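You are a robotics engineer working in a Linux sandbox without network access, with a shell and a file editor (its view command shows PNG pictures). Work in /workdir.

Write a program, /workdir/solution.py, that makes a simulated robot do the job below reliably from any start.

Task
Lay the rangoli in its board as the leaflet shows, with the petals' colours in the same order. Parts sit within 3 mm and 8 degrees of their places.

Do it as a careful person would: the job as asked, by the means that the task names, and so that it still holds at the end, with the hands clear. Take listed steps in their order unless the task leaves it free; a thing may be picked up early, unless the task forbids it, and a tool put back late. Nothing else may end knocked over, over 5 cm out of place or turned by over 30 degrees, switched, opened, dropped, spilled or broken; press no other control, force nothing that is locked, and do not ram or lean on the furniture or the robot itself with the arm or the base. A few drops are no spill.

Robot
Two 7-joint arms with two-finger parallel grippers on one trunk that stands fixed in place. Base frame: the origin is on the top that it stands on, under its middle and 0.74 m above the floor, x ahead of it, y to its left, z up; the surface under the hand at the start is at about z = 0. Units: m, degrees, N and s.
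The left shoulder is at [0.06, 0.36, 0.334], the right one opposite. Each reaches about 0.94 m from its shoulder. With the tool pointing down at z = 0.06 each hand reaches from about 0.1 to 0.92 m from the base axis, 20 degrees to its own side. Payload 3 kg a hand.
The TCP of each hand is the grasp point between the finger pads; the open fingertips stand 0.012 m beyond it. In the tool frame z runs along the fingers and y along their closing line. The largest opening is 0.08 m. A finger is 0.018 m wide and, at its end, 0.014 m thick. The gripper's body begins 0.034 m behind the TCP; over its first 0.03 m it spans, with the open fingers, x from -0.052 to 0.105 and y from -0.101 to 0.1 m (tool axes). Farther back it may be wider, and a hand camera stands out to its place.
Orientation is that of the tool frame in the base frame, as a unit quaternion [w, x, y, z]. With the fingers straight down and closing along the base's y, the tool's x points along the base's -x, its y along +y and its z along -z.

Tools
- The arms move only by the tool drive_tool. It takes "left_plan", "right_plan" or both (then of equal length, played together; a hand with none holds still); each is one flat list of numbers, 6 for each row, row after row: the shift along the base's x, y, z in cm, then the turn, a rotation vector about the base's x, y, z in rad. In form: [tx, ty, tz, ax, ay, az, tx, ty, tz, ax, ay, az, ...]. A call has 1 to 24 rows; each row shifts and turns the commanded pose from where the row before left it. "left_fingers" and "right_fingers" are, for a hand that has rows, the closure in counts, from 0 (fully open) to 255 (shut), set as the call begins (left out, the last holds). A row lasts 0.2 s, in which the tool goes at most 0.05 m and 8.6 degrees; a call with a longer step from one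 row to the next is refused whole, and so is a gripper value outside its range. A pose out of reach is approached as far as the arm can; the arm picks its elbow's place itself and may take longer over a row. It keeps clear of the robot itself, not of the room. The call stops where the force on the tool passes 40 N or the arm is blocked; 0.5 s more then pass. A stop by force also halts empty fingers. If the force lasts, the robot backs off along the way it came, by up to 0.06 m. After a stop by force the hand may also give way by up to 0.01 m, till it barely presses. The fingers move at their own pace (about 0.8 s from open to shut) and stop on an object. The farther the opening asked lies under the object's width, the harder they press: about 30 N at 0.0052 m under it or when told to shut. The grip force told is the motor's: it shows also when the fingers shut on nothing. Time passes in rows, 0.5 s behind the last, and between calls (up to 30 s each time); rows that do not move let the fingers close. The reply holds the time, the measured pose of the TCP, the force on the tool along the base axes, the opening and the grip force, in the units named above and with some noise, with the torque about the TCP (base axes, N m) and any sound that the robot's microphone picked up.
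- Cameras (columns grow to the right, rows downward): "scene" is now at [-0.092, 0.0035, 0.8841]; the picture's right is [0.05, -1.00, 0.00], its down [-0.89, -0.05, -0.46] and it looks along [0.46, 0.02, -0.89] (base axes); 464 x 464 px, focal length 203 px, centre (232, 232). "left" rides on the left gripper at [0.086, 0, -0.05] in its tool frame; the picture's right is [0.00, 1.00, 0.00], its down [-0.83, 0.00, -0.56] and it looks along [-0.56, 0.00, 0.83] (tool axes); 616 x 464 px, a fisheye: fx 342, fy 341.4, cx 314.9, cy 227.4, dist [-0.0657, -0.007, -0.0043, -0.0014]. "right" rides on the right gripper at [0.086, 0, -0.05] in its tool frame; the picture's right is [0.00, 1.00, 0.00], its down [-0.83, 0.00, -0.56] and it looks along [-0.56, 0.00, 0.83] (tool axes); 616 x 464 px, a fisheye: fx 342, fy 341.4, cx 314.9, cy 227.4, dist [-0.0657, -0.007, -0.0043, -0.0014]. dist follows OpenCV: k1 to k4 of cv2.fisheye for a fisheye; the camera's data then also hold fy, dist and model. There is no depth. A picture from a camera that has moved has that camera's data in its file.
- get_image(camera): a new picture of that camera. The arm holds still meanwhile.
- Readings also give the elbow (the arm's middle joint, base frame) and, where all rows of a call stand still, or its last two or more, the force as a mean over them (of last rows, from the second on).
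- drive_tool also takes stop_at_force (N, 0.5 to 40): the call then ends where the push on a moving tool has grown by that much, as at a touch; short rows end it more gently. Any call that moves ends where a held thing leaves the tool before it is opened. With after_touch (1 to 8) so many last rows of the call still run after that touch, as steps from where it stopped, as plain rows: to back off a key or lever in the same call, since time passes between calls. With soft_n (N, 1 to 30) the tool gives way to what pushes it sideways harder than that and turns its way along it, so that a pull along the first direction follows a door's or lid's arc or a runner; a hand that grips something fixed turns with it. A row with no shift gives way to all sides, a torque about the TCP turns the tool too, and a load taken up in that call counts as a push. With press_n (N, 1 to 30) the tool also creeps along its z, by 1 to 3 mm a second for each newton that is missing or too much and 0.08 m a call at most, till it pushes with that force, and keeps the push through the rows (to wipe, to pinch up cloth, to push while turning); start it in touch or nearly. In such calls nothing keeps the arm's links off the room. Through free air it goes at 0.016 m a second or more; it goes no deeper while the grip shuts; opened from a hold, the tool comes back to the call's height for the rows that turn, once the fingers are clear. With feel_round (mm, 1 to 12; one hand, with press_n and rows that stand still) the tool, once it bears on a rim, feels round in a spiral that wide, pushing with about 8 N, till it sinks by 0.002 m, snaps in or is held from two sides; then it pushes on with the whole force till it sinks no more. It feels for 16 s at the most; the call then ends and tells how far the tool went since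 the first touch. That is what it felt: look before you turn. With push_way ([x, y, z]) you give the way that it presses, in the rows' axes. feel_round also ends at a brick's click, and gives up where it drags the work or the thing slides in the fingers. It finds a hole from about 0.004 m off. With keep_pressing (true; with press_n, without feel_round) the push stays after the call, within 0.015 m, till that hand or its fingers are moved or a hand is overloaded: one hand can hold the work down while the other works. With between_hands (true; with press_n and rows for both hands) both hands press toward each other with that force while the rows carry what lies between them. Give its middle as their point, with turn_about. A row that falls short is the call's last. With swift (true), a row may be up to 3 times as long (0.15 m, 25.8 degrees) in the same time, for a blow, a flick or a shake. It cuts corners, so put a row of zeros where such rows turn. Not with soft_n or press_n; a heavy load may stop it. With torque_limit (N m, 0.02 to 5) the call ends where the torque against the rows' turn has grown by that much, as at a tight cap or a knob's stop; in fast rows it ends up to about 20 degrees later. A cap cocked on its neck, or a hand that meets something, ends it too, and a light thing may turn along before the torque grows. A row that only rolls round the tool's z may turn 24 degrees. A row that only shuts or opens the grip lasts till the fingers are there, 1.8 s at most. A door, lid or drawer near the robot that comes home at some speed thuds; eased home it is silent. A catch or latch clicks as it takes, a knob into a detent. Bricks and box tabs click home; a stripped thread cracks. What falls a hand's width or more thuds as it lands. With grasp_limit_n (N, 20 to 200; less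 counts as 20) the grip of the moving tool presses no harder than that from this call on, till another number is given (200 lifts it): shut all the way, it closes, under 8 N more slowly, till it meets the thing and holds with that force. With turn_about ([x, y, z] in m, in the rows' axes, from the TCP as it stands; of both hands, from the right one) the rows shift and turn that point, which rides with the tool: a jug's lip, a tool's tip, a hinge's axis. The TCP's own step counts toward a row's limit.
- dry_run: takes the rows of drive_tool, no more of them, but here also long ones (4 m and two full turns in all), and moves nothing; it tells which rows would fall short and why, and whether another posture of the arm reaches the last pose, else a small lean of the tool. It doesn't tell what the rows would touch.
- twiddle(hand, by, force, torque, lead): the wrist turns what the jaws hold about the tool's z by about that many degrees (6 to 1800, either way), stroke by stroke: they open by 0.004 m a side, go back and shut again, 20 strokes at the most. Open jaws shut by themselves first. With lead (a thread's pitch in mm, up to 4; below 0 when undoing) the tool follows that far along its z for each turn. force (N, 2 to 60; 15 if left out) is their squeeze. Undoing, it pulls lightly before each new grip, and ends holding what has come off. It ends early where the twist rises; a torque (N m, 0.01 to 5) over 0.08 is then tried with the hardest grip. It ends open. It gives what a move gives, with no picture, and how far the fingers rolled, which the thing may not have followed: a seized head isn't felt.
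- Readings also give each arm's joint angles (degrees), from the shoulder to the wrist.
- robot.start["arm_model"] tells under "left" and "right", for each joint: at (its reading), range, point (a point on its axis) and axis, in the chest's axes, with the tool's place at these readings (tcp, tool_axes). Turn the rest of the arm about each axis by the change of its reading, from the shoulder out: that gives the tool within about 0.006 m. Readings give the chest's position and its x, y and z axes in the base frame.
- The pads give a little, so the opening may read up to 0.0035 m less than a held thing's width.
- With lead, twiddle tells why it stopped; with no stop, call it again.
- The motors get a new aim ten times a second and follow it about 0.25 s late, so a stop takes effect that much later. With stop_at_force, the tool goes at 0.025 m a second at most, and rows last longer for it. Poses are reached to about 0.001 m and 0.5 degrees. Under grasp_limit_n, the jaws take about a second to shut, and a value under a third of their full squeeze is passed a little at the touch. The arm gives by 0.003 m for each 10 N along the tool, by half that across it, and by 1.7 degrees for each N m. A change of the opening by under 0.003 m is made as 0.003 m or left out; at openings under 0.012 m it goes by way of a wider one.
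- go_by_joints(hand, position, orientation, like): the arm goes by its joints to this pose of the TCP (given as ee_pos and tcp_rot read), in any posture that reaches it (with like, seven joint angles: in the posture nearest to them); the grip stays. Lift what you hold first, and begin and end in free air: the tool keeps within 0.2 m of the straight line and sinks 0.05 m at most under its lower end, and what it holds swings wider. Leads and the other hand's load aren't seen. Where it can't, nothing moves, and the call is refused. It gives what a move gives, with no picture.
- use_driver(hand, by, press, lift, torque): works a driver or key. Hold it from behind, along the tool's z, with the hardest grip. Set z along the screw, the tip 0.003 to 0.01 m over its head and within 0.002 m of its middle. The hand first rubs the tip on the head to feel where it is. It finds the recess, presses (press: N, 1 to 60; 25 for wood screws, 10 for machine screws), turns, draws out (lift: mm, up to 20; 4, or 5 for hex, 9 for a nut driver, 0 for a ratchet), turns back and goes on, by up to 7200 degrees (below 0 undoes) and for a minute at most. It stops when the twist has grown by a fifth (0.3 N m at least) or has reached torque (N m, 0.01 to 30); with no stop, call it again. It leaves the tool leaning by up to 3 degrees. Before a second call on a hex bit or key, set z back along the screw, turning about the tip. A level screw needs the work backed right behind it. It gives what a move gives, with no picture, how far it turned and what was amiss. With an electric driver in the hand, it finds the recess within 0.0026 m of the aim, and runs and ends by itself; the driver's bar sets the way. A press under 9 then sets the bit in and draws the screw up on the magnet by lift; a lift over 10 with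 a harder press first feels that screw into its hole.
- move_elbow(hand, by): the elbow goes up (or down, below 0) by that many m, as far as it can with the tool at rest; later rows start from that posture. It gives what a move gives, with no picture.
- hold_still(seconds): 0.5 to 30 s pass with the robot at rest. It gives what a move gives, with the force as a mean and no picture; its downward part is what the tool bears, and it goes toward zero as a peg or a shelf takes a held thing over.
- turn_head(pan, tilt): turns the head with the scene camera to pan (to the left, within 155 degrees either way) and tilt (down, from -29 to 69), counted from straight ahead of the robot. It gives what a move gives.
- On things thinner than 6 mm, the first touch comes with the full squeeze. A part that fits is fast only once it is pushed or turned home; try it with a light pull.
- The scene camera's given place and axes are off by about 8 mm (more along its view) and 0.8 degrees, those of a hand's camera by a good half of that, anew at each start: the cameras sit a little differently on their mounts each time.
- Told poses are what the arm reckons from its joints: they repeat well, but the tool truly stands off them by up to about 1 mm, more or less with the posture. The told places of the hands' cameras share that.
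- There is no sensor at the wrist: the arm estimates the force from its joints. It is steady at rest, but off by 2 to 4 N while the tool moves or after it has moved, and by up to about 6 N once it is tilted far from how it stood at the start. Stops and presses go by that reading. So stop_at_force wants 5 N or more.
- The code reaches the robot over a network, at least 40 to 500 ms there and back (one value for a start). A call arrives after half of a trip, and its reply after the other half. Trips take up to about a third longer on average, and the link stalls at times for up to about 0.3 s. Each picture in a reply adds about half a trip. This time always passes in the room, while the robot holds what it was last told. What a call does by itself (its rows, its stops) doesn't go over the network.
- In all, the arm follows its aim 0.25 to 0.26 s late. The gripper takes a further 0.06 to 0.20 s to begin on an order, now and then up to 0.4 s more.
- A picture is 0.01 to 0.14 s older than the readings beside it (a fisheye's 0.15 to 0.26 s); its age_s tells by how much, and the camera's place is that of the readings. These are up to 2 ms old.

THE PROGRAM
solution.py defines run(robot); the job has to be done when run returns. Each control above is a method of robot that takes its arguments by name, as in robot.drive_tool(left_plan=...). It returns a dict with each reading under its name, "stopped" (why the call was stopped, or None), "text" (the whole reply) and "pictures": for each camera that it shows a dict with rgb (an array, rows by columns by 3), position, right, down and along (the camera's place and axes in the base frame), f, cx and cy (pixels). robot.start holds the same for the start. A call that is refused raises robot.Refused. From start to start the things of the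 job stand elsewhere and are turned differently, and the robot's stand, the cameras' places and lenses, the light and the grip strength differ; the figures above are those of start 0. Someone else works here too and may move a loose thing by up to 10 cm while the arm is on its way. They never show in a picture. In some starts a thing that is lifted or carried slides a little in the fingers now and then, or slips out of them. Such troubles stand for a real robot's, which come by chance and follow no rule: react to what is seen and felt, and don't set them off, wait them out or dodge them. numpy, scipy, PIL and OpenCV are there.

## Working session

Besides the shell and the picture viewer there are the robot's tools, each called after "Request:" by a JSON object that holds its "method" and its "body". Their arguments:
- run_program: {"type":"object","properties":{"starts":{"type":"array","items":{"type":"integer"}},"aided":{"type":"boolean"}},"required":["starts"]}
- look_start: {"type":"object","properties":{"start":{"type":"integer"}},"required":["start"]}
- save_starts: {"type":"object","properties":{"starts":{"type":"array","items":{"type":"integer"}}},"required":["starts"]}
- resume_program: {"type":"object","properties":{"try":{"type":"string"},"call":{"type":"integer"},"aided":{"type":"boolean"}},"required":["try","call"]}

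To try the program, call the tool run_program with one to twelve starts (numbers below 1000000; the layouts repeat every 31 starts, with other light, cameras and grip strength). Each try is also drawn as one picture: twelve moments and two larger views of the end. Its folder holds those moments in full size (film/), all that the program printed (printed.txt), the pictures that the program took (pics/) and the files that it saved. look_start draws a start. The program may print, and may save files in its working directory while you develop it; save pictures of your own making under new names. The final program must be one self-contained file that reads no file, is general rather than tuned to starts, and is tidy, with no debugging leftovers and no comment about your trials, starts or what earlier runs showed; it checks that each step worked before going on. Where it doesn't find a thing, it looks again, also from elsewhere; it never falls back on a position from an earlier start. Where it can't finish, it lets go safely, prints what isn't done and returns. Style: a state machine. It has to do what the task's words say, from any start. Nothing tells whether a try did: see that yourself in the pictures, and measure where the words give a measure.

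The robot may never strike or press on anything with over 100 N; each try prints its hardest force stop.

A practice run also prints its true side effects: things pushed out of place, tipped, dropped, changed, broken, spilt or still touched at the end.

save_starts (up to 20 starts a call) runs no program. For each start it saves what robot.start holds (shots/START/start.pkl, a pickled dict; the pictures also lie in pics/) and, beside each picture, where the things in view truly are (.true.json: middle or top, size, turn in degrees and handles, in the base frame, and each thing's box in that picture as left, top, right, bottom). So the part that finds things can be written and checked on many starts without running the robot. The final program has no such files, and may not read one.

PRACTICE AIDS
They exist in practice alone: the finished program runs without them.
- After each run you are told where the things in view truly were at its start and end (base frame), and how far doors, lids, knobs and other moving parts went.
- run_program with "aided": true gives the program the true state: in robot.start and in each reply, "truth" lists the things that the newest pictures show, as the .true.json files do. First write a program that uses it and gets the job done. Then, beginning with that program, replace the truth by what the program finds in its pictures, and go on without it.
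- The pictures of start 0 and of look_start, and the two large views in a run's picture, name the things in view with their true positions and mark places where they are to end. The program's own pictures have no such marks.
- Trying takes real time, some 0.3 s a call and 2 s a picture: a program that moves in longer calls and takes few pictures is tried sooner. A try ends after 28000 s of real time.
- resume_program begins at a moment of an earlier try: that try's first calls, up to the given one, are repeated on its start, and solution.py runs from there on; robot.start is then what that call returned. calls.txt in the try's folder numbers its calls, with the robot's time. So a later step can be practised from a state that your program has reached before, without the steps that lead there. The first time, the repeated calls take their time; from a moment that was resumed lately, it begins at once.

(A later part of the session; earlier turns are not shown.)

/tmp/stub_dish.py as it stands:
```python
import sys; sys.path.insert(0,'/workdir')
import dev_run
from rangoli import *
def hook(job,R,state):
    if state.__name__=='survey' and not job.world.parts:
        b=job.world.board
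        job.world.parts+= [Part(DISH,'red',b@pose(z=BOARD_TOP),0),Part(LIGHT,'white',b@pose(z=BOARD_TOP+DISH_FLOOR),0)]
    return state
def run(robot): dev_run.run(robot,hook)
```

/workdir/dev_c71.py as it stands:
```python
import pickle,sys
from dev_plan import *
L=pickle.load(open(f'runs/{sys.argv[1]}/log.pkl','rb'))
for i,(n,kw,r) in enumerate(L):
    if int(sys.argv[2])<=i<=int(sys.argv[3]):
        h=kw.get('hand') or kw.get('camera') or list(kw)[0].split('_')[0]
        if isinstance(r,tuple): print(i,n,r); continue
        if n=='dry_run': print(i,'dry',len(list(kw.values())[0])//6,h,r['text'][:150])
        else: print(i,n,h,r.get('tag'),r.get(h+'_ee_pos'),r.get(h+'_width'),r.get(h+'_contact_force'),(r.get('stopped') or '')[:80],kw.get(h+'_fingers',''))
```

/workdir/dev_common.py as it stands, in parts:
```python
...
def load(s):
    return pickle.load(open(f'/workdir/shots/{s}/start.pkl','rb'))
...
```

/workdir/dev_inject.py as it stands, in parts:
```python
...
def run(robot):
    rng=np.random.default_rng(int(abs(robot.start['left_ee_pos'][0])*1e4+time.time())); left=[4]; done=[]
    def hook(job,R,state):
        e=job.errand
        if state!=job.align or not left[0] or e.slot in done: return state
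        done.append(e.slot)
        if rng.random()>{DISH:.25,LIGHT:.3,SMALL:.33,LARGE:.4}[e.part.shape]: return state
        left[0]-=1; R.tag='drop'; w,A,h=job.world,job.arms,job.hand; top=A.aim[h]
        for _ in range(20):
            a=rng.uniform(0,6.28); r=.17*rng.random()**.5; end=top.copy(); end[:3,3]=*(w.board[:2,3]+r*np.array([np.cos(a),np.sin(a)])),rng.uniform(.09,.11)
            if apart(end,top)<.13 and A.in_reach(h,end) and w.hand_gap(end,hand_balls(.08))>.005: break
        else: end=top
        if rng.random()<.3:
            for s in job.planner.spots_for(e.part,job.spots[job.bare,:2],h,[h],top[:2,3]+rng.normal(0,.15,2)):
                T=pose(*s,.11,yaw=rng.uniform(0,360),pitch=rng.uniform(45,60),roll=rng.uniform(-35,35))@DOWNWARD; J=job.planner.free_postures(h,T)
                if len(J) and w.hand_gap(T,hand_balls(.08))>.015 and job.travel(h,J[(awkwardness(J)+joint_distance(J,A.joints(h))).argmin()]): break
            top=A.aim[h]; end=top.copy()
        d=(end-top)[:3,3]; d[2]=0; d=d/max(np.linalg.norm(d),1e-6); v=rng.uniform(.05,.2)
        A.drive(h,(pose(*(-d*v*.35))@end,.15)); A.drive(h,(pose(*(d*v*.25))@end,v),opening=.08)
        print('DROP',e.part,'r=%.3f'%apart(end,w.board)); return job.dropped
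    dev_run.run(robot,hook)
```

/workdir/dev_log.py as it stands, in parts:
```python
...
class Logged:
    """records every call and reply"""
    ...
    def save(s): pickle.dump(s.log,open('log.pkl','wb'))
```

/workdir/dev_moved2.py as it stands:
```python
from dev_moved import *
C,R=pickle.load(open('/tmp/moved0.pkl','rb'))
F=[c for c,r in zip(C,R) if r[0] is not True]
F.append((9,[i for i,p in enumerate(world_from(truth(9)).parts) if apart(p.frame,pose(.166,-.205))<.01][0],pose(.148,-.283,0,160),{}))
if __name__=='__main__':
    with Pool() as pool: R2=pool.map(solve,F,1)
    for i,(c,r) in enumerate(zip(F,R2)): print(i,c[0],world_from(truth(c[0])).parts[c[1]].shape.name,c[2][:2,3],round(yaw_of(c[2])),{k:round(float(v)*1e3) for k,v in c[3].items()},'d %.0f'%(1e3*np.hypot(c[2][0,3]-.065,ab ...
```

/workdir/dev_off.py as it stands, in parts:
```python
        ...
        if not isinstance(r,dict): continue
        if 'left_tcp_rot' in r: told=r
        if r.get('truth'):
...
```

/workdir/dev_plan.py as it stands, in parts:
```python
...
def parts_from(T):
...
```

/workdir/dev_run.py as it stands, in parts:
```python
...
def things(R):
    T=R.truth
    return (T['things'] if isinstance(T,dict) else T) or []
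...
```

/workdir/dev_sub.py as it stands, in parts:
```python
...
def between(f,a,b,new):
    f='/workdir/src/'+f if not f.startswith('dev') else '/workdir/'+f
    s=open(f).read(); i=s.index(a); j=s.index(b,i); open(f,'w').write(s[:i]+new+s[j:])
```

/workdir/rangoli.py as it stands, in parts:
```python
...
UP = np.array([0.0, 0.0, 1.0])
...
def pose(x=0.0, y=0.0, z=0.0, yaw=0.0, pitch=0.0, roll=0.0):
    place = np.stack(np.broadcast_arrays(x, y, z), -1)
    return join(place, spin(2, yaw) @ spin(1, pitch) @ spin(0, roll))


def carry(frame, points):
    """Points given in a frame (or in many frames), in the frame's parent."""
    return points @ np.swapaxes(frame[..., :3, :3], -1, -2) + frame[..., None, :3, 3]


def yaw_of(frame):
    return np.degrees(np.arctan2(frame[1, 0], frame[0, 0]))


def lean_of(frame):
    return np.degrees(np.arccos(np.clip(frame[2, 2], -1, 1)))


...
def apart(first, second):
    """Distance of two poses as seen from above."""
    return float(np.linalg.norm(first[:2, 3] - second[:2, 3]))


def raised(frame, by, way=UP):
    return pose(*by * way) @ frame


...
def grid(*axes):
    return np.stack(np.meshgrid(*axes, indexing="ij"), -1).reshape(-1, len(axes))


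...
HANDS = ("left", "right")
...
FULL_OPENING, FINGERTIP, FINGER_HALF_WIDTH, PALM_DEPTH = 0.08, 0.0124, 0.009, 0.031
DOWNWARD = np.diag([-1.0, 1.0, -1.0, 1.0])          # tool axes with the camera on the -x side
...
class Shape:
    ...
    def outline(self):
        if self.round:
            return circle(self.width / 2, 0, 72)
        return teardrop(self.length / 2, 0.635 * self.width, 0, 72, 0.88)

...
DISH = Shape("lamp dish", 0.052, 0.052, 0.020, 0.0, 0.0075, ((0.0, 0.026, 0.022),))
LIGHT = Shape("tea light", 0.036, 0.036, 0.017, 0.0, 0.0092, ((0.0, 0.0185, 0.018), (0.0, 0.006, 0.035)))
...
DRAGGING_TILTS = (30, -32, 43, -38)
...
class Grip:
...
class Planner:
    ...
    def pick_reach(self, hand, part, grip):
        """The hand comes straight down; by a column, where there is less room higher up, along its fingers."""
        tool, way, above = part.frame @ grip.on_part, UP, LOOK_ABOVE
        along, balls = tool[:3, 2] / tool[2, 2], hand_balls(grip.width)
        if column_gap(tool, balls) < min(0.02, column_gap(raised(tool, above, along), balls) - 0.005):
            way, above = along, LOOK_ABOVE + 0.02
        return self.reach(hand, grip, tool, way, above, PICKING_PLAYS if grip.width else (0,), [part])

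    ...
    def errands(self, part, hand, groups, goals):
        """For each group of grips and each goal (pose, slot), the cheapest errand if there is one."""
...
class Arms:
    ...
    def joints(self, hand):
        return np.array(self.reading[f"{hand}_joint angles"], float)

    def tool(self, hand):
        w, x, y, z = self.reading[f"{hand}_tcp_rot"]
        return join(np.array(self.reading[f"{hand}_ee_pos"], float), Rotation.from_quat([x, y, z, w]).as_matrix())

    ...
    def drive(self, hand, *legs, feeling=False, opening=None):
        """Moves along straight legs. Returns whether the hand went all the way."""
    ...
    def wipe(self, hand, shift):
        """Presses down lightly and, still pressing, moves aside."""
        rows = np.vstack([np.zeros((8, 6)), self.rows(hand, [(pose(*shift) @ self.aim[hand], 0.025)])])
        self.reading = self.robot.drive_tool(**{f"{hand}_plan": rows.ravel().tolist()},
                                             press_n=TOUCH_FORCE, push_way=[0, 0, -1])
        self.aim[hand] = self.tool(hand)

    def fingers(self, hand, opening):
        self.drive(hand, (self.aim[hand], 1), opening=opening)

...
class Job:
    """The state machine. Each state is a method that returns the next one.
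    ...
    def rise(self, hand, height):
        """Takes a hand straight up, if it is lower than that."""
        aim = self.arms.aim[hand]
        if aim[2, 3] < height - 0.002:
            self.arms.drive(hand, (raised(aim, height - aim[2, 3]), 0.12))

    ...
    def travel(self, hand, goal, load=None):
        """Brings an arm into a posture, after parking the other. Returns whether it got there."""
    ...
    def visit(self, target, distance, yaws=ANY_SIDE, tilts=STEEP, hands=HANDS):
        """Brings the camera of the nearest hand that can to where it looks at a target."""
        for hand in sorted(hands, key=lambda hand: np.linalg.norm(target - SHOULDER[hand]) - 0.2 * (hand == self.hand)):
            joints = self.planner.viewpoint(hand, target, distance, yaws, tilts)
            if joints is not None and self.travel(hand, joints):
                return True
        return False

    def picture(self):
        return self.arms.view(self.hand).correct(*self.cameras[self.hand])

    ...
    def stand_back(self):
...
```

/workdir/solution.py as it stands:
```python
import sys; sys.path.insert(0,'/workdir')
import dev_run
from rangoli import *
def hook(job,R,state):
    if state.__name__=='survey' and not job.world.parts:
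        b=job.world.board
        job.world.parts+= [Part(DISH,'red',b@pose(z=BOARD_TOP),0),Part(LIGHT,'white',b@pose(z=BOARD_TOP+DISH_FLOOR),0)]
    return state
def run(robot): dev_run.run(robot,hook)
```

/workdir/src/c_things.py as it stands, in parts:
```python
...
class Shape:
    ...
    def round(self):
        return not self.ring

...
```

```bash
cd /workdir; cp /tmp/v4.py solution.py; cat runs/040_start71/out.txt; OMP_NUM_THREADS=1 python dev_c71.py 040_start71 60 300 | cut -c1-220 | awk '/dry/ || /descend|drag|missed|check/' | head -80
```

```text
[0] 0s stand_back
[4] 4s find_board
[5] 6s calibrate
     mounts [array([ 2.3, -3.4, -1.7]), array([-1.3, -0.6,  6.4])] board [ 0.365 -0.25 ]
[26] 39s read_leaflet
The leaflet's petals, anticlockwise: green, yellow, green, yellow, green, yellow, orange, blue, pink, orange, blue, pink
[28] 41s survey
To be laid: green small petal, yellow small petal, blue large petal, blue large petal, pink large petal, orange large petal, orange large petal, pink large petal
     mug [0.675 0.287 0.081] bare 345 parts 14
[55] 94s yellow small petal [ 0.416 -0.223] left -> [ 0.22 -0.07] tilt 0 [ 60.  41.  -1.  95.   1.  43. -90.]
The yellow small petal lies in its place already
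[70] 113s green small petal [ 0.148 -0.283] left -> [ 0.148 -0.213] tilt 38 [ 32.  39.  44. 134.  -0. -13. -44.]
     seen-true [-0.   1.6  0. ] 0.1
[76] 119s drag
The green small petal has been set aside for a better grip
[80] 126s search
[94] 146s survey
To be laid: blue large petal, blue large petal, pink large petal, orange large petal, pink large petal, green small petal, yellow small petal, orange large petal
     mug [0.676 0.285 0.081] bare 347 parts 14
[123] 195s search
[128] 202s yellow small petal [ 0.415 -0.221] right -> yellow small petal at 60 degrees tilt 1 [ 18.   4.   3. 159.  -1.  18.  -8.]
The yellow small petal lies in its place already
[140] 218s survey
To be laid: blue large petal, blue large petal, pink large petal, green small petal, orange large petal, orange large petal, pink large petal
     mug [0.675 0.285 0.081] bare 354 parts 14
[184] 289s survey
   posture off by 9 [ 14.  -4.  -4. 149.  16.  38.  65.] [22.1, -3.8, -12.7, 149.0, 14.8, 37.9, 65.5]
   posture off by 11 [ 58.  -4.  -4. 149.  16.  38.  65.] [47.2, -3.7, 6.5, 148.8, 16.5, 38.1, 64.3]
   posture off by 9 [-20.  -4.  11. 149. -15.  38. -66.] [-29.0, -3.9, 19.7, 148.9, -14.1, 37.9, -66.0]
   posture off by 12 [ -21.    2.    5.  150.   -7.   17. -123.] [-8.5, 1.6, -7.0, 150.4, -5.7, 17.1, -124.3]
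To be laid: blue large petal, pink large petal, green small petal, orange large petal, orange large petal, pink large petal, blue large petal
     mug [0.675 0.289 0.081] bare 357 parts 14
[232] 363s survey
   posture off by 22 [-18.   1.   8. 149. -18.  33. -63.] [3.5, 0.7, -13.6, 149.5, -17.7, 33.1, -63.1]
   posture off by 14 [-45.   1. -33. 149.  19.  33.  62.] [-30.8, 1.2, -47.0, 149.3, 20.0, 33.4, 61.4]
   posture off by 15 [ 48.   1.   8. 149. -18.  33. -63.] [33.3, 0.9, 22.5, 149.3, -18.5, 33.3, -62.4]
   posture off by 14 [ 26.   1.   8. 149. -18.  33. -63.] [11.8, 0.8, 22.1, 149.4, -18.7, 33.5, -62.1]
   posture off by 36 [ 70.   1.   8. 149. -18.  33. -63.] [34.1, 1.2, 43.8, 149.3, -19.5, 33.5, -61.3]
   posture off by 43 [ 65.   1. -33. 149.  19.  33.  62.] [21.6, 0.7, 10.5, 149.5, 17.4, 32.9, 63.3]
To be laid: pink large petal, green small petal, orange large petal, blue large petal, pink large petal, orange large petal, blue large petal
     mug [0.674 0.285 0.081] bare 357 parts 14
[281] 436s search
[293] 451s survey
GIVING UP a part is missing or out of reach
     mug [0.676 0.284 0.081] bare 357 parts 14
[293] 451s finish
Not laid: green small petal at -120 degrees, orange large petal at 30 degrees, blue large petal at 90 degrees, pink large petal at 150 degrees, orange large petal at -150 degrees, blue large petal at -90 degrees, pink large petal at -30 degrees
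clock 890.6 calls 296 setbacks 3 453s
60 dry 1 left left hand would fall short: row 1 (row 1: the arm would meet the robot's body; short by 0.018 m and 3.0 degrees; no clear posture reaches the last pos
61 dry 1 left left hand would fall short: row 1 (row 1: the arm would meet the robot's body; short by 0.02 m and 4.0 degrees; no clear posture reaches the last pose
63 dry 1 left left hand would fall short: row 1 (row 1: the arm would meet the robot's body; short by 0.01 m and 2.0 degrees; no clear posture reaches the last pose
65 dry 1 left left hand would fall short: row 1 (row 1: the arm would meet the robot's body; short by 0.014 m and 3.0 degrees; no clear posture reaches the last pos
67 dry 1 left left hand would fall short: row 1 (row 1: the arm would meet the robot's body; short by 0.011 m and 2.0 degrees; no clear posture reaches the last pos
68 dry 1 left left hand would fall short: row 1 (row 1: the arm would meet the robot's body; short by 0.012 m and 2.0 degrees; no clear posture reaches the last pos
69 dry 1 left left hand would fall short: row 1 (row 1: the arm would meet the robot's body; short by 0.017 m and 4.0 degrees; no clear posture reaches the last pos
70 dry 1 left every row is in reach
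74 dry 1 left every row is in reach
75 dry 4 left every row is in reach
76 drive_tool left descend [0.1554, -0.2797, 0.0381] 0.0 [-1.4, 0.2, -0.6]  255
77 drive_tool left drag [0.1552, -0.2124, 0.0181] 0.0 [-2.7, -3.6, 4.5]  
78 drive_tool left drag [0.155, -0.2114, 0.0968] 0.0 [-2.4, -1.6, -2.5]  
79 drive_tool left drag [0.1552, -0.2114, 0.0966] 0.04 [-2.2, -1.3, -2.5]  128
80 get_image left check None None None  
88 dry 1 left left hand would fall short: row 1 (row 1: joint 2, 4 at its end (1 is at the shoulder); short by 0.779 m and 75.0 degrees; no clear posture reaches th
89 dry 1 left left hand would fall short: row 1 (row 1: joint 2, 4 at its end (1 is at the shoulder); short by 0.775 m and 74.0 degrees; no clear posture reaches th
91 dry 1 left left hand would fall short: row 1 (row 1: joint 2, 4 at its end (1 is at the shoulder); short by 0.771 m and 76.0 degrees; no clear posture reaches th
92 dry 1 left left hand would fall short: row 1 (row 1: joint 2, 4 at its end (1 is at the shoulder); short by 0.777 m and 71.0 degrees; no clear posture reaches th
93 dry 1 left left hand would fall short: row 1 (row 1: joint 2, 4 at its end (1 is at the shoulder); short by 0.776 m and 72.0 degrees; no clear posture reaches th
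94 dry 1 left left hand would fall short: row 1 (row 1: joint 2, 4 at its end (1 is at the shoulder); short by 0.782 m and 68.0 degrees; no clear posture reaches th
132 dry 1 left left hand would fall short: row 1 (row 1: joint 2, 4 at its end (1 is at the shoulder); short by 0.777 m and 75.0 degrees; no clear posture reaches th
133 dry 1 left left hand would fall short: row 1 (row 1: joint 2, 4 at its end (1 is at the shoulder); short by 0.773 m and 74.0 degrees; no clear posture reaches th
134 dry 1 left left hand would fall short: row 1 (row 1: joint 2, 4 at its end (1 is at the shoulder); short by 0.771 m and 75.0 degrees; no clear posture reaches th
136 dry 1 left left hand would fall short: row 1 (row 1: joint 2, 4 at its end (1 is at the shoulder); short by 0.769 m and 75.0 degrees; no clear posture reaches th
137 dry 1 left left hand would fall short: row 1 (row 1: joint 2, 4 at its end (1 is at the shoulder); short by 0.775 m and 71.0 degrees; no clear posture reaches th
138 dry 1 left left hand would fall short: row 1 (row 1: joint 2, 4 at its end (1 is at the shoulder); short by 0.781 m and 67.0 degrees; no clear posture reaches th
139 dry 1 left left hand would fall short: row 1 (row 1: joint 2, 4 at its end (1 is at the shoulder); short by 0.772 m and 72.0 degrees; no clear posture reaches th
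140 dry 1 left left hand would fall short: row 1 (row 1: joint 2, 4 at its end (1 is at the shoulder); short by 0.78 m and 68.0 degrees; no clear posture reaches the
176 dry 1 left left hand would fall short: row 1 (row 1: the arm would meet the robot's body; short by 0.016 m and 5.0 degrees; no clear posture reaches the last pos
177 dry 1 left left hand would fall short: row 1 (row 1: the arm would meet the robot's body; short by 0.018 m and 6.0 degrees; no clear posture reaches the last pos
178 dry 1 left left hand would fall short: row 1 (row 1: the arm would meet the robot's body; short by 0.011 m and 4.0 degrees; no clear posture reaches the last pos
180 dry 1 left left hand would fall short: row 1 (row 1: the arm would meet the robot's body; short by 0.014 m and 4.0 degrees; no clear posture reaches the last pos
181 dry 1 left left hand would fall short: row 1 (row 1: the arm would meet the robot's body; short by 0.014 m and 4.0 degrees; no clear posture reaches the last pos
182 dry 1 left left hand would fall short: row 1 (row 1: the arm would meet the robot's body; short by 0.029 m and 8.0 degrees; no clear posture reaches the last pos
183 dry 1 left left hand would fall short: row 1 (row 1: the arm would meet the robot's body; short by 0.006 m and 2.0 degrees; no clear posture reaches the last pos
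184 dry 1 left left hand would fall short: row 1 (row 1: the arm would meet the robot's body; short by 0.014 m and 4.0 degrees; no clear posture reaches the last pos
225 dry 1 left left hand would fall short: row 1 (row 1: joint 2, 4 at its end (1 is at the shoulder); short by 0.777 m and 74.0 degrees; no clear posture reaches th
226 dry 1 left left hand would fall short: row 1 (row 1: joint 2, 4 at its end (1 is at the shoulder); short by 0.775 m and 74.0 degrees; no clear posture reaches th
227 dry 1 left left hand would fall short: row 1 (row 1: joint 2, 4 at its end (1 is at the shoulder); short by 0.773 m and 74.0 degrees; no clear posture reaches th
229 dry 1 left left hand would fall short: row 1 (row 1: joint 2, 4 at its end (1 is at the shoulder); short by 0.769 m and 75.0 degrees; no clear posture reaches th
230 dry 1 left left hand would fall short: row 1 (row 1: joint 2, 4 at its end (1 is at the shoulder); short by 0.776 m and 71.0 degrees; no clear posture reaches th
231 dry 1 left left hand would fall short: row 1 (row 1: joint 2, 4 at its end (1 is at the shoulder); short by 0.774 m and 72.0 degrees; no clear posture reaches th
232 dry 1 left left hand would fall short: row 1 (row 1: joint 2, 4 at its end (1 is at the shoulder); short by 0.781 m and 68.0 degrees; no clear posture reaches th
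285 dry 1 left left hand would fall short: row 1 (row 1: the arm would meet the robot's body; short by 0.017 m and 3.0 degrees; no clear posture reaches the last pos
286 dry 1 left left hand would fall short: row 1 (row 1: the arm would meet the robot's body; short by 0.018 m and 3.0 degrees; no clear posture reaches the last pos
287 dry 1 left left hand would fall short: row 1 (row 1: the arm would meet the robot's body; short by 0.012 m and 2.0 degrees; no clear posture reaches the last pos
289 dry 1 left left hand would fall short: row 1 (row 1: the arm would meet the robot's body; short by 0.014 m and 2.0 degrees; no clear posture reaches the last pos
290 dry 1 left left hand would fall short: row 1 (row 1: the arm would meet the robot's body; short by 0.014 m and 2.0 degrees; no clear posture reaches the last pos
291 dry 1 left left hand would fall short: row 1 (row 1: the arm would meet the robot's body; short by 0.005 m and 1.0 degrees; no clear posture reaches the last pos
292 dry 1 left left hand would fall short: row 1 (row 1: the arm would meet the robot's body; short by 0.006 m and 1.0 degrees; no clear posture reaches the last pos
293 dry 1 left left hand would fall short: row 1 (row 1: the arm would meet the robot's body; short by 0.017 m and 3.0 degrees; no clear posture reaches the last pos
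```

```bash
cd /workdir; ls runs/040_start71 runs/040_start71/film; ls runs/040_start71/pics | sed -n 20,45p; sed -n 268,280p runs/040_start71/calls.txt; OMP_NUM_THREADS=1 python - <<'EOF'
import pickle
from dev_plan import *
L=pickle.load(open('runs/040_start71/log.pkl','rb'))
for i in range(71,81):
    n,kw,r=L[i]
    print(i,n,{k:(v if not isinstance(v,list) or len(v)<8 else np.reshape(v,(-1,6)).sum(0).round(2) if len(v)%6==0 else v) for k,v in kw.items()})
    if n=='drive_tool': print('    ',r['left_ee_pos'],r['left_tcp_rot'],r['text'][:400].replace('\n',' | '))
EOF
ls runs | tail -15
```

```text
runs/040_start71:
calls.txt
film
film.png
log.pkl
out.txt
pics
printed.txt
solution.py

runs/040_start71/film:
00_367s.png
01_398s.png
02_421s.png
03_472s.png
04_496s.png
05_553s.png
06_582s.png
07_650s.png
08_685s.png
09_764s.png
10_805s.png
11_891s.png
262_right.png
264_right.json
264_right.png
267_right.json
267_right.png
269_right.json
269_right.png
271_right.json
271_right.png
273_right.json
273_right.png
275_right.json
275_right.png
278_right.json
278_right.png
281_right.json
281_right.png
284_right.json
284_right.png
289_left.json
289_left.png
291_left.json
291_left.png
294_left.json
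294_left.png
296_left.json
268 495.6 s go_by_joints
269 496.1 s get_image
270 496.4 s dry_run
271 496.5 s dry_run
272 501.4 s drive_tool
273 506.4 s drive_tool
274 507.8 s drive_tool
275 509.1 s drive_tool
276 509.5 s get_image
277 510.9 s go_by_joints
278 514.1 s go_by_joints
279 517.3 s go_by_joints
280 519.8 s go_by_joints
71 go_by_joints {'hand': 'left', 'position': [0.3054755396059036, -0.28660228905355734, 0.13713373256459999], 'orientation': [0.10842601500488035, 0.8870399764266289, 0.4337410935280514, -0.11520652445194761], 'like': [46.73385757536431, 36.05829941413926, 22.685098644215106, 105.14103093411033, 0.06461469669436161, 28.266186054275714, -64.0]}
72 go_by_joints {'hand': 'left', 'position': [0.17147954727005443, -0.23050322136190432, 0.10681228662265423], 'orientation': [0.19387779618062118, 0.7595831460548994, 0.5630620046075764, -0.2615454517761386], 'like': [31.764755698461556, 38.62048703500947, 43.946254942663884, 134.2048872151312, -0.37703531633099036, -13.06671145456149, -44.5]}
73 get_image {'camera': 'left'}
74 dry_run {'left_plan': [-1.605529764942809, -5.010479295800568, -6.999999999999995, -2.5874276182017977e-16, 7.848212410752784e-17, 0.017921333478372124]}
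75 dry_run {'left_plan': array([-1.61, -5.01, -7.  , -0.  ,  0.  ,  0.02])}
76 drive_tool {'left_plan': array([-1.61, -5.01, -7.  , -0.  ,  0.  ,  0.02]), 'stop_at_force': 8.0, 'grasp_limit_n': 20.0, 'left_fingers': 255}
     [0.1554, -0.2797, 0.0381] [0.196, 0.755, 0.569, -0.26] clock: 501.4 | left_ee_pos: [0.1554, -0.2797, 0.0381] | left_tcp_rot: [0.196, 0.755, 0.569, -0.26] | left_contact_force: [-1.4, 0.2, -0.6] | left_wrist_torque: [-0.09, -0.03, -0.04] | left_width: 0.0 | left_grasp_force: 17.3 | left_joint angles: [45.8, 50.6, 34.7, 121.1, 4.1, -15.9, -47.7] | left_elbow: [0.2261, 0.1211, 0.482] | right_ee_pos: [0.3184, -0.8531, 0.3865] | right_tcp_rot: [0.023, 0.013, 1.0, -0.01] | right
77 drive_tool {'left_plan': array([0.01, 6.79, 0.  , 0.  , 0.  , 0.  ]), 'press_n': 8.0, 'push_way': [0, 0, -1]}
     [0.1552, -0.2124, 0.0181] [0.192, 0.758, 0.57, -0.253] clock: 506.4 | left_ee_pos: [0.1552, -0.2124, 0.0181] | left_tcp_rot: [0.192, 0.758, 0.57, -0.253] | left_contact_force: [-2.7, -3.6, 4.5] | left_wrist_torque: [0.35, -0.22, -0.06] | left_width: 0.0 | left_grasp_force: 17.2 | left_joint angles: [40.2, 49.9, 35.7, 132.2, 0.6, -23.2, -48.3] | left_elbow: [0.2471, 0.1389, 0.4857] | right_ee_pos: [0.3184, -0.8531, 0.3865] | right_tcp_rot: [0.023, 0.013, 1.0, -0.01] | right
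78 drive_tool {'left_plan': array([0.  , 0.  , 8.19, 0.  , 0.  , 0.  ])}
     [0.155, -0.2114, 0.0968] [0.195, 0.756, 0.568, -0.26] clock: 507.8 | left_ee_pos: [0.155, -0.2114, 0.0968] | left_tcp_rot: [0.195, 0.756, 0.568, -0.26] | left_contact_force: [-2.4, -1.6, -2.5] | left_wrist_torque: [-0.09, -0.22, -0.18] | left_width: 0.0 | left_grasp_force: 16.7 | left_joint angles: [33.2, 38.1, 43.2, 138.1, 0.4, -17.5, -43.5] | left_elbow: [0.232, 0.18, 0.546] | right_ee_pos: [0.3184, -0.853, 0.3865] | right_tcp_rot: [0.023, 0.013, 1.0, -0.01] | right_con
79 drive_tool {'left_plan': [0.0, 0.0, 0.0, 0.0, 0.0, 0.0], 'grasp_limit_n': 20.0, 'left_fingers': 128}
     [0.1552, -0.2114, 0.0966] [0.195, 0.756, 0.568, -0.26] clock: 509.1 | left_ee_pos: [0.1552, -0.2114, 0.0966] | left_tcp_rot: [0.195, 0.756, 0.568, -0.26] | left_contact_force: [-2.2, -1.3, -2.5] | left_mean force: [-2.44, -1.44, -2.53] | left_wrist_torque: [-0.11, -0.2, -0.19] | left_width: 0.04 | left_grasp_force: 0.1 | left_joint angles: [33.2, 38.2, 43.2, 138.1, 0.4, -17.5, -43.6] | left_elbow: [0.2318, 0.1802, 0.545] | right_ee_pos: [0.3184, -0.8531, 0.3865] | right_tc
80 get_image {'camera': 'left'}
028_start89
029_start115
029_start71
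029_start73
030_start71
031_start71
032_start71
033_start71
034_start71
035_start71
036_start71
037_start71
038_start71
039_start71
040_start71
```

```bash
cd /workdir; for r in 037 038 039; do echo "== $r"; cat runs/${r}_start71/out.txt 2>/dev/null | head -40 | cut -c1-200; done; cat runs/038_start71/solution.py | head -70
```

```text
== 037
[0] 0s stand_back
[4] 4s find_board
[5] 5s calibrate
     mounts [array([ 2.5, -3.2, -1.8]), array([-1.5, -0.5,  6.2])] board [ 0.365 -0.25 ]
[26] 36s read_leaflet
The leaflet's petals, anticlockwise: green, yellow, green, yellow, green, yellow, orange, blue, pink, orange, blue, pink
[28] 38s survey
To be laid: green small petal, yellow small petal, yellow small petal, blue large petal, blue large petal, pink large petal, orange large petal, orange large petal, pink large petal
     mug [0.674 0.287 0.081] bare 347 parts 14
[53] 87s yellow small petal [ 0.416 -0.223] left -> [ 0.22 -0.07] tilt 0 [ 59.  41.   0.  95.  -0.  43. -91.]
The yellow small petal lies in its place already
[67] 105s green small petal [ 0.149 -0.284] left -> [ 0.167 -0.216] tilt 58 [ 69.  22.   0. 134. 121.  43.  24.]
     seen-true [-0.1  1.2  0. ] -0.3
[74] 114s drag
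The green small petal has been set aside for a better grip
[78] 121s search
[91] 140s green small petal [ 0.146 -0.286] right -> [ 0.164 -0.218] tilt 58 [ 48.  14.   2. 147.  -4.  77.  -1.]
     seen-true [ 0.6 -0.5  0. ] -0.7
[97] 146s drag
The green small petal has been set aside for a better grip
[101] 153s search
[114] 167s survey
To be laid: blue large petal, blue large petal, orange large petal, pink large petal, green small petal, pink large petal, orange large petal
     mug [0.675 0.285 0.081] bare 355 parts 14
[151] 228s survey
To be laid: blue large petal, blue large petal, orange large petal, green small petal, pink large petal, orange large petal, pink large petal
     mug [0.675 0.284 0.081] bare 359 parts 14
[190] 286s survey
   posture off by 10 [ 68.  -4.  11. 149. -15.  38. -66.] [58.3, -4.0, 20.3, 149.2, -14.2, 37.4, -65.9]
To be laid: blue large petal, blue large petal, orange large petal, green small petal, pink large petal, orange large petal, pink large petal
     mug [0.675 0.286 0.081] bare 361 parts 14
[233] 345s survey
   posture off by 17 [ 21.   1. -33. 149.  19.  33.  62.] [3.6, 0.9, -15.5, 149.2, 18.2, 33.6, 62.3]
   posture off by 9 [  4.   1.   8. 149. -18.  33. -63.] [13.0, 0.9, -1.2, 149.3, -17.9, 33.3, -62.7]
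   posture off by 14 [ 48.   1.   8. 149. -18.  33. -63.] [34.3, 0.8, 21.4, 149.4, -18.5, 33.1, -62.1]
   posture off by 25 [ 70.   1.   8. 149. -18.  33. -63.] [45.1, 1.0, 32.7, 149.3, -19.5, 33.7, -61.3]
   posture off by 9 [ 43.   1. -33. 149.  19.  33.  62.] [33.5, 0.9, -23.4, 149.4, 19.0, 33.1, 61.6]
   posture off by 16 [ 16.   1. -16. 149.   1.  33.  -0.] [0.3, 0.8, -0.5, 149.5, 0.3, 33.2, -0.3]
   posture off by 31 [ 70.   1.   8. 149. -18.  33. -63.] [38.7, 1.1, 39.0, 149.3, -19.3, 33.4, -61.8]
   posture off by 25 [ -1.   1. -33. 149.  19.  33.  62.] [-26.0, 0.9, -8.0, 149.3, 17.9, 33.3, 62.9]
== 038
== 039
import sys,pickle; sys.path.insert(0,'/workdir')
from rangoli import *
from dev_plan import parts_from
from dev_log import Logged
from dev_run import things
np.set_printoptions(precision=1,suppress=True)
def run(robot):
    R=Logged(robot); J=Job(R); A=J.arms; J.stand_back(); w=J.world; w.unknown_below=0; w.board=pose(.365,-.25); h='left'
    J.visit(np.array([.35,.05,0]),.4,hands=[h]); J.picture(); w.parts=parts_from(things(R))
    for target,tilt,off in (((.305,.131),0,0),((.305,.131),30,.003),((.305,.131),58,.003),((.305,.131),58,-.004),((.305,.131),45,-.004),((.305,.131),-30,0)):
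        part=min(w.parts,key=lambda p:apart(p.frame,pose(*target)))
        best=None
        for yaw in range(0,360,15):
            g=Grip(grip_at(part.shape,yaw,tilt,.022,off).on_part,0,0); r=J.planner.pick_reach(h,part,g)
            if r and (best is None or r.costs.min()<best.costs.min()): best=r
        if not best or not J.travel(h,best.joints[best.costs.argmin()]): print('no',tilt); continue
        T=best.tool; A.drive(h,(raised(T,.02),.05),(T,.02),opening=0); z0=A.tool(h)[2,3]
        out=-T[:3,2]*[1,1,0] if tilt else T[:3,0]; out=out/np.linalg.norm(out)
        rows=np.zeros((8,6)); r=R.drive_tool(left_plan=rows.ravel().tolist(),press_n=8,push_way=[0,0,-1],keep_pressing=True); A.reading=r; z1=A.tool(h)[2,3]; f1=r['left_contact_force']
        rows=np.tile(np.r_[out*.3,0,0,0],(4,1)); r=R.drive_tool(left_plan=rows.ravel().tolist(),press_n=8,push_way=[0,0,-1]); A.reading=r; A.aim[h]=A.tool(h); z2=A.tool(h)[2,3]; f2=r['left_contact_force']
        moved=(A.tool(h)-T)[:3,3]@out
        J.rise(h,.1); A.fingers(h,.05); J.picture()
        new=min(parts_from(things(R)),key=lambda p:apart(p.frame,part.frame))
        print(tilt,off,'z',np.array([z0,z1,z2])*1e3,f1,f2,'hand %.1f part %.1f'%(moved*1e3,(new.frame-part.frame)[:3,3]@out*1e3),'turn',round(yaw_of(new.frame)-yaw_of(part.frame)))
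        part.frame=new.frame
```

```bash
cd /workdir; python - <<'EOF'
from PIL import Image
a=Image.open('runs/040_start71/pics/269_left.png');b=Image.open('runs/040_start71/pics/276_left.png')
c=Image.new('RGB',(1232,464));c.paste(a,(0,0));c.paste(b,(616,0));c.save('/tmp/v.png')
EOF
```

```text
Traceback (most recent call last):
  File "<stdin>", line 2, in <module>
FileNotFoundError: [Errno 2] No such file or directory: 'runs/040_start71/pics/269_left.png'
```

View /tmp/v.png

```text
The path /tmp/v.png does not exist. Please provide a valid path.
```

```bash
cd /workdir; cat runs/039_start71/printed.txt runs/038_start71/printed.txt; ls runs/040_start71/pics | grep png | tr '\n' ' ' | cut -c1-900
```

```text
48 0.003 z [34.6 34.5 34.4] [0.2, -0.9, 6.2] [1.4, -1.0, 15.3] hand 13.5 part 0.0 turn 0
50 0.003 z [34.3 34.1 34.2] [1.3, -1.3, 6.8] [0.4, -0.8, 7.2] hand 13.0 part 0.0 turn 0
52 0.003 z [34.3 34.1 34.1] [0.9, -0.2, 6.4] [1.5, -2.0, 9.8] hand 13.0 part 0.0 turn 0
54 0.003 z [34.  34.  33.9] [1.7, -0.2, 8.4] [0.7, -1.4, 7.6] hand 13.6 part 0.0 turn 0
56 0.003 z [33.7 33.8 33.8] [0.9, -0.8, 7.4] [-0.1, 0.3, 8.8] hand 13.5 part 0.0 turn 0
no 64
58 -0.018 z [33.4 28.7 28.7] [-1.3, -1.9, 7.1] [-3.3, -4.6, 7.3] hand 12.1 part 11.1 turn 0
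-38 0 z [35.2 34.6 34.8] [-0.1, -1.0, 8.6] [-3.2, -0.1, 6.9] hand 11.7 part 10.8 turn 0
   posture off by 11 [ 46.   4.   4. 113.  -4.  88.  -8.] [56.6, 4.2, -6.6, 112.8, -3.7, 87.8, -9.1]
0 0 z [34.8 31.8 31.8] [-1.8, 1.5, 9.3] [4.3, -3.5, 6.4] hand 9.4 part 10.0 turn 0
30 0.003 z [35.4 34.7 34.6] [-1.5, 0.0, 16.1] [-0.5, 1.8, 7.2] hand 12.2 part 12.0 turn 1
58 0.003 z [33.6 33.6 33.6] [0.0, -2.2, 4.9] [-1.6, 0.1, 5.9] hand 12.2 part 0.0 turn 0
58 -0.004 z [33.7 33.6 33.6] [1.9, -2.0, 7.6] [1.0, -1.0, 4.2] hand 12.0 part 0.0 turn 0
45 -0.004 z [34.7 34.3 34.3] [-0.8, 0.0, 6.3] [-1.5, -0.1, 6.7] hand 12.0 part 11.3 turn 0
-30 0 z [35.4 34.9 34.7] [0.7, -0.1, 11.7] [-1.0, -0.2, 6.5] hand 12.6 part 12.0 turn 0
235_right.png 240_scene.png 244_left.png 246_left.png 248_left.png 250_left.png 256_right.png 258_right.png 260_right.png 262_right.png 264_right.png 267_right.png 269_right.png 271_right.png 273_right.png 275_right.png 278_right.png 281_right.png 284_right.png 289_left.png 291_left.png 294_left.png 296_left.png 312_left.png 320_left.png 326_right.png 337_right.png 340_right.png 342_right.png 344_right.png 348_right.png 350_right.png 352_right.png 354_right.png 356_right.png 360_left.png 362_left.png 364_left.png 366_left.png 371_right.png 373_right.png 386_right.png 388_right.png 390_right.png 393_right.png 395_right.png 397_right.png 400_right.png 402_right.png 405_right.png 407_right.png 411_left.png 413_left.png 415_left.png 418_left.png 420_left.png 432_left.png 434_left.png 436_left.png 438_left.png 440_left.png 442_left.png 448_right.png 451_right.png 453_right.png 455_right.png 4
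```

```bash
cd /workdir; cat > solution.py <<'EOF'
import sys,pickle; sys.path.insert(0,'/workdir')
from rangoli import *
from dev_plan import parts_from
from dev_log import Logged
from dev_run import things
np.set_printoptions(precision=1,suppress=True)
def run(robot):
    R=Logged(robot); J=Job(R); A=J.arms; J.stand_back(); w=J.world; w.unknown_below=0; w.board=pose(.365,-.25); h='left'
    J.visit(np.array([.35,.05,0]),.4,hands=[h]); J.picture(); w.parts=parts_from(things(R))
    h='right'; J.visit(np.array([.4,-.5,0]),.4,hands=[h]); J.picture(); w.parts=[p for p in w.parts if p.frame[1,3]>-.1]+[p for p in parts_from(things(R)) if p.frame[1,3]<=-.1]
    part=min(w.parts,key=lambda p:apart(p.frame,pose(.527,-.529)))
    for tilt,off,yaws,way in ((-38,.004,(90,270),1),(-38,0,(90,270),-1),(-38,-.004,(90,270),1),(-38,0,(90,270),1),(-38,.004,(90,270),-1),(43,.003,(90,270),1),(43,-.004,(90,270),1),(43,0,(90,270),-1),(-38,0,(0,180),1),(30,0,(90,270),-1)):
        best=None; side=np.sign(tilt)
        for yaw in yaws:
            touch=pose(x=part.shape.waist,yaw=yaw)@pose(side*off,pitch=tilt)
            g=Grip(raised(touch,part.shape.height+.0015)@DOWNWARD@pose(side*FINGER_HALF_WIDTH,0,-FINGERTIP),0,0); r=J.planner.pick_reach(h,part,g)
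            if r and (best is None or r.costs.min()<best.costs.min()): best=r
        if not best or not J.travel(h,best.joints[best.costs.argmin()]): print('no',tilt); continue
        T=best.tool; A.drive(h,(raised(T,.02),.05),(T,.02),opening=0); z0=A.tool(h)[2,3]
        out=-T[:3,2]*[1,1,0]*way; out=out/np.linalg.norm(out)
        A.wipe(h,out*.03); z2=A.tool(h)[2,3]; f2=A.reading[h+'_contact_force']
        moved=(A.tool(h)-T)[:3,3]@out
        J.rise(h,.1); A.fingers(h,.05); J.picture()
        new=min(parts_from(things(R)),key=lambda p:apart(p.frame,part.frame)+(p.shape is not part.shape)+(p.colour!=part.colour))
        print(tilt,off,yaws,way,'z',np.array([z0,z2])*1e3,f2,'hand %.1f part %.1f'%(moved*1e3,(new.frame-part.frame)[:3,3]@out*1e3),'turn',round(yaw_of(new.frame)-yaw_of(part.frame)),'lean',round(lean_of(new.frame)),new.frame[:2,3]*1e3)
        part.frame=new.frame
EOF
```

```text
(no output)
```

Request:
{"method": "run_program", "body": {"starts": [71], "aided": true}}

```text
start 71: the program ran to its end; ended at 147 s after 82 calls; force stops 0; side effects: none; picture: runs/041_start71/film.png
truly, at the start (base frame, m): rangoli board middle [0.365, -0.25, 0.012], turned -90.0 degrees; small yellow petal middle [0.277, -0.476, 0.01], turned -134.0 degrees; small green petal middle [0.166, -0.205, 0.01], turned 157.0 degrees; small yellow petal middle [0.527, -0.529, 0.01], turned -60.0 degrees; small green petal middle [0.34, -0.598, 0.01], turned 21.0 degrees; small yellow petal middle [0.106, -0.539, 0.01], turned -88.0 degrees; small green petal middle [0.456, -0.536, 0.01], turned -41.0 degrees; large pink petal middle [0.117, -0.048, 0.01], turned -127.0 degrees; large orange petal middle [0.315, -0.047, 0.01], turned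 152.0 degrees; large blue petal middle [0.369, 0.063, 0.01], turned -106.0 degrees; large pink petal middle [0.523, 0.13, 0.01], turned -140.0 degrees; large orange petal middle [0.305, 0.131, 0.01], turned 86.0 degrees; large blue petal middle [0.479, 0.008, 0.01], turned 71.0 degrees; lamp dish middle [0.386, -0.742, 0.01], turned 14.0 degrees; tea light middle [0.38, -0.516, 0.017], turned -158.0 degrees; leaflet middle [0.667, -0.179, 0.133], turned -87.0 degrees
truly, at the end (base frame, m): rangoli board middle [0.365, -0.25, 0.012], turned -90.0 degrees; small yellow petal middle [0.277, -0.476, 0.01], turned -134.0 degrees; small green petal middle [0.166, -0.205, 0.01], turned 157.0 degrees; small yellow petal middle [0.552, -0.554, 0.01], turned -50.0 degrees; small green petal middle [0.34, -0.598, 0.01], turned 21.0 degrees; small yellow petal middle [0.106, -0.539, 0.01], turned -88.0 degrees; small green petal middle [0.456, -0.536, 0.01], turned -41.0 degrees; large pink petal middle [0.117, -0.048, 0.01], turned -127.0 degrees; large orange petal middle [0.315, -0.047, 0.01], turned 152.0 degrees; large blue petal middle [0.369, 0.063, 0.01], turned -106.0 degrees; large pink petal middle [0.523, 0.13, 0.01], turned -140.0 degrees; large orange petal middle [0.305, 0.131, 0.01], turned 86.0 degrees; large blue petal middle [0.479, 0.008, 0.01], turned 71.0 degrees; lamp dish middle [0.386, -0.742, 0.01], turned 14.0 degrees; tea light middle [0.38, -0.516, 0.017], turned -158.0 degrees; notebook middle [0.66, -0.79, 0.007], turned -107.0 degrees
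   posture off by 12 [ 33.  -2. -39. 101. -12.  71.  -2.] [21.0, -1.8, -27.5, 101.2, -11.1, 70.8, -2.2]
-38 0.004 (90, 270) 1 z [37.1 27.8] [-1.6, 1.2, -0.1] hand 30.1 part -0.4 turn 7 lean 0 [ 528. -530.]
-38 0 (90, 270) -1 z [36.9 31.5] [-0.6, 3.0, 1.6] hand 30.0 part 8.0 turn -1 lean 0 [ 535. -526.]
-38 -0.004 (90, 270) 1 z [36.9 34.6] [1.2, 4.2, 8.0] hand 29.0 part 23.6 turn 0 lean 0 [ 516. -540.]
-38 0 (90, 270) 1 z [36.9 33.7] [-0.4, 1.7, 0.9] hand 29.6 part 9.0 turn 3 lean 0 [ 510. -547.]
-38 0.004 (90, 270) -1 z [37.4 34.6] [-4.6, -1.5, 6.9] hand 28.9 part 24.4 turn -1 lean 0 [ 530. -533.]
43 0.003 (90, 270) 1 z [36.9 28.3] [-0.1, 1.7, 0.7] hand 29.9 part 0.2 turn 0 lean 0 [ 531. -534.]
43 -0.004 (90, 270) 1 z [36.7 34.5] [-1.4, -0.9, 6.9] hand 29.1 part 23.6 turn 0 lean 0 [ 550. -520.]
43 0 (90, 270) -1 z [36.8 31.9] [1.9, 1.3, -0.6] hand 29.8 part 14.0 turn 0 lean 0 [ 540. -530.]
-38 0 (0, 180) 1 z [36.7 34.8] [-5.4, 6.1, 9.7] hand 29.3 part 27.6 turn 1 lean 0 [ 558. -551.]
30 0 (90, 270) -1 z [36.3 32.1] [1.1, 1.3, 0.7] hand 30.0 part 6.6 turn 1 lean 0 [ 552. -554.]
```

```bash
cd /workdir; cp /tmp/v4.py solution.py; cat > /tmp/e3.py <<'EOF'
from dev_sub import *
between('e_planner.py','@cache\ndef dragging_grips','def pinches_of','''@cache
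def dragging_grips(shape):
    """Poses of the shut fingers with their lowest edge just over a part's top."""
    grips = []
    offsets = {DISH: (0.022,), LIGHT: (0.014,)}.get(shape, (-0.005, -0.001, 0.003))
    for offset, tilt, yaw in grid(offsets, DRAGGING_TILTS, range(0, 360, 8)):
        side = np.sign(tilt)
        edge = pose(x=shape.waist, yaw=yaw) @ pose(x=side * offset, z=shape.height + 0.0015, pitch=tilt)
        grips.append(Grip(edge @ DOWNWARD @ pose(side * FINGER_HALF_WIDTH, 0, -FINGERTIP), 0, 0))
    return grips


def will_slide(part, grip, pulls):
    """Whether the part's foot reaches far enough ahead of the fingertips' edge not to tip under these pulls."""
    tool = part.frame @ grip.on_part
    edges = carry(tool, grid((FINGER_HALF_WIDTH, -FINGER_HALF_WIDTH), [0], [FINGERTIP]))
    across = np.cross(tool[:3, 1], UP)
    foot = (carry(part.frame, part.shape.outline()) - edges[edges[:, 2].argmin()]) @ across
    lever = 0.8 * part.shape.height * pulls @ across / np.linalg.norm(pulls, axis=1)
    return (foot.min() < lever) & (lever < foot.max())


''')
between('e_planner.py','        goals = [(pose(*pulls[i]) @ part.frame, None) for i in np.argsort(-gains)[:8]','                for errand in self.errands(part, hand, [[grip]], goals):','''        pulls = pulls[np.argsort(-gains)[:np.sum(gains > 0.012)]]
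        for grip in dragging_grips(part.shape):
            goals = [(pose(*pull) @ part.frame, None) for pull in pulls[will_slide(part, grip, pulls)][:6]]
            for hand in HANDS if goals else ():
''')
EOF
python /tmp/e3.py; sh build.sh; awk 'length>120' rangoli.py; grep -n "def grid" -A4 rangoli.py; time OMP_NUM_THREADS=1 python dev_moved2.py | grep -v False.1
```

```text
84:def grid(*axes):
85-    return np.stack(np.meshgrid(*axes, indexing="ij"), -1).reshape(-1, len(axes))
86-
87-
88-def circle(radius, z, count):
0 4 tea light [ 0.164 -0.319] 25 {'trunk': 22, 'low': 90, 'tall': 311} d 105 True 1 5 ('left', 38, 34, False)
1 24 lamp dish [ 0.173 -0.399] 105 {'trunk': 22, 'low': 83, 'tall': 330} d 118 True 1 5 ('right', 43, 37, False)
3 17 small petal [ 0.169 -0.299] -174 {'trunk': 34, 'low': 29, 'tall': 353} d 118 True 1 6 ('left', 43, 37, False)
4 27 large petal [0.109 0.244] -65 {'trunk': 21, 'low': 87, 'tall': 436} d 118 True 1 7 ('right', 38, 37, False)
9 4 small petal [ 0.143 -0.436] 32 {'trunk': 27, 'low': 55, 'tall': 339} d 114 False 2 17 None
12 20 small petal [ 0.128 -0.256] 40 {'trunk': 32, 'low': 45, 'tall': 373} d 116 True 2 15 ('left', 38, 37, False)
17 14 small petal [ 0.155 -0.286] 71 {'trunk': 29, 'low': 65, 'tall': 338} d 112 True 1 6 ('left', 38, 37, False)
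18 12 small petal [0.084 0.012] 97 {'trunk': 23, 'low': 95, 'tall': 383} d 341 True 1 5 ('left', 43, 37, False)
21 24 lamp dish [ 0.159 -0.298] 77 {'trunk': 19, 'low': 98, 'tall': 337} d 109 True 1 5 ('left', 32, 37, False)
25 4 small petal [ 0.156 -0.429] 132 {'trunk': 26, 'low': 23, 'tall': 331} d 119 False 2 19 None
27 9 small petal [ 0.148 -0.283] 160 {} d 109 True 1 6 ('left', 38, 37, False)
real	1m43.366s
user	3m17.206s
sys	0m2.198s
```

```bash
cd /workdir; cp /tmp/stub_dish.py solution.py
```

```text
(no output)
```

Request:
{"method": "resume_program", "body": {"try": "028_start71", "call": 196, "aided": true}}

```text
start 71: the program ran to its end; ended at 846 s after 316 calls; force stops 0; side effects: none; picture: runs/042_start71/film.png
truly, at the start (base frame, m): rangoli board middle [0.365, -0.25, 0.012], turned -90.0 degrees; small yellow petal middle [0.277, -0.476, 0.01], turned -134.0 degrees; small green petal middle [0.166, -0.205, 0.01], turned 157.0 degrees; small yellow petal middle [0.527, -0.529, 0.01], turned -60.0 degrees; small green petal middle [0.34, -0.598, 0.01], turned 21.0 degrees; small yellow petal middle [0.106, -0.539, 0.01], turned -88.0 degrees; small green petal middle [0.456, -0.536, 0.01], turned -41.0 degrees; large pink petal middle [0.117, -0.048, 0.01], turned -127.0 degrees; large orange petal middle [0.315, -0.047, 0.01], turned 152.0 degrees; large blue petal middle [0.369, 0.063, 0.01], turned -106.0 degrees; large pink petal middle [0.523, 0.13, 0.01], turned -140.0 degrees; large orange petal middle [0.305, 0.131, 0.01], turned 86.0 degrees; large blue petal middle [0.479, 0.008, 0.01], turned 71.0 degrees; lamp dish middle [0.386, -0.742, 0.01], turned 14.0 degrees; tea light middle [0.38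, -0.516, 0.017], turned -158.0 degrees; leaflet middle [0.667, -0.179, 0.133], turned -87.0 degrees
truly, at the end (base frame, m): rangoli board middle [0.365, -0.25, 0.012], turned -90.0 degrees; small yellow petal middle [0.365, -0.31, 0.027], turned -90.0 degrees; small green petal middle [0.148, -0.283, 0.01], turned 158.0 degrees; small yellow petal middle [0.416, -0.221, 0.027], turned 31.0 degrees; small green petal middle [0.416, -0.279, 0.027], turned -30.0 degrees; small yellow petal middle [0.315, -0.221, 0.027], turned 151.0 degrees; small green petal middle [0.365, -0.192, 0.027], turned 92.0 degrees; large pink petal middle [0.117, -0.048, 0.01], turned -127.0 degrees; large orange petal middle [0.315, -0.047, 0.01], turned 152.0 degrees; large blue petal middle [0.369, 0.063, 0.01], turned -106.0 degrees; large pink petal middle [0.523, 0.13, 0.01], turned -140.0 degrees; large orange petal middle [0.305, 0.131, 0.01], turned 86.0 degrees; large blue petal middle [0.479, 0.008, 0.01], turned 71.0 degrees; lamp dish middle [0.365, -0.25, 0.027], turned 59.0 degrees; tea light middle [0.365, -0.25, 0.048], turned -156.0 degrees
Not laid: green small petal at -120 degrees, orange large petal at 30 degrees, blue large petal at 90 degrees, pink large petal at 150 degrees, orange large petal at -150 degrees, blue large petal at -90 degrees, pink large petal at -30 degrees
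clock 845.6 calls 317 setbacks 2 440s
```

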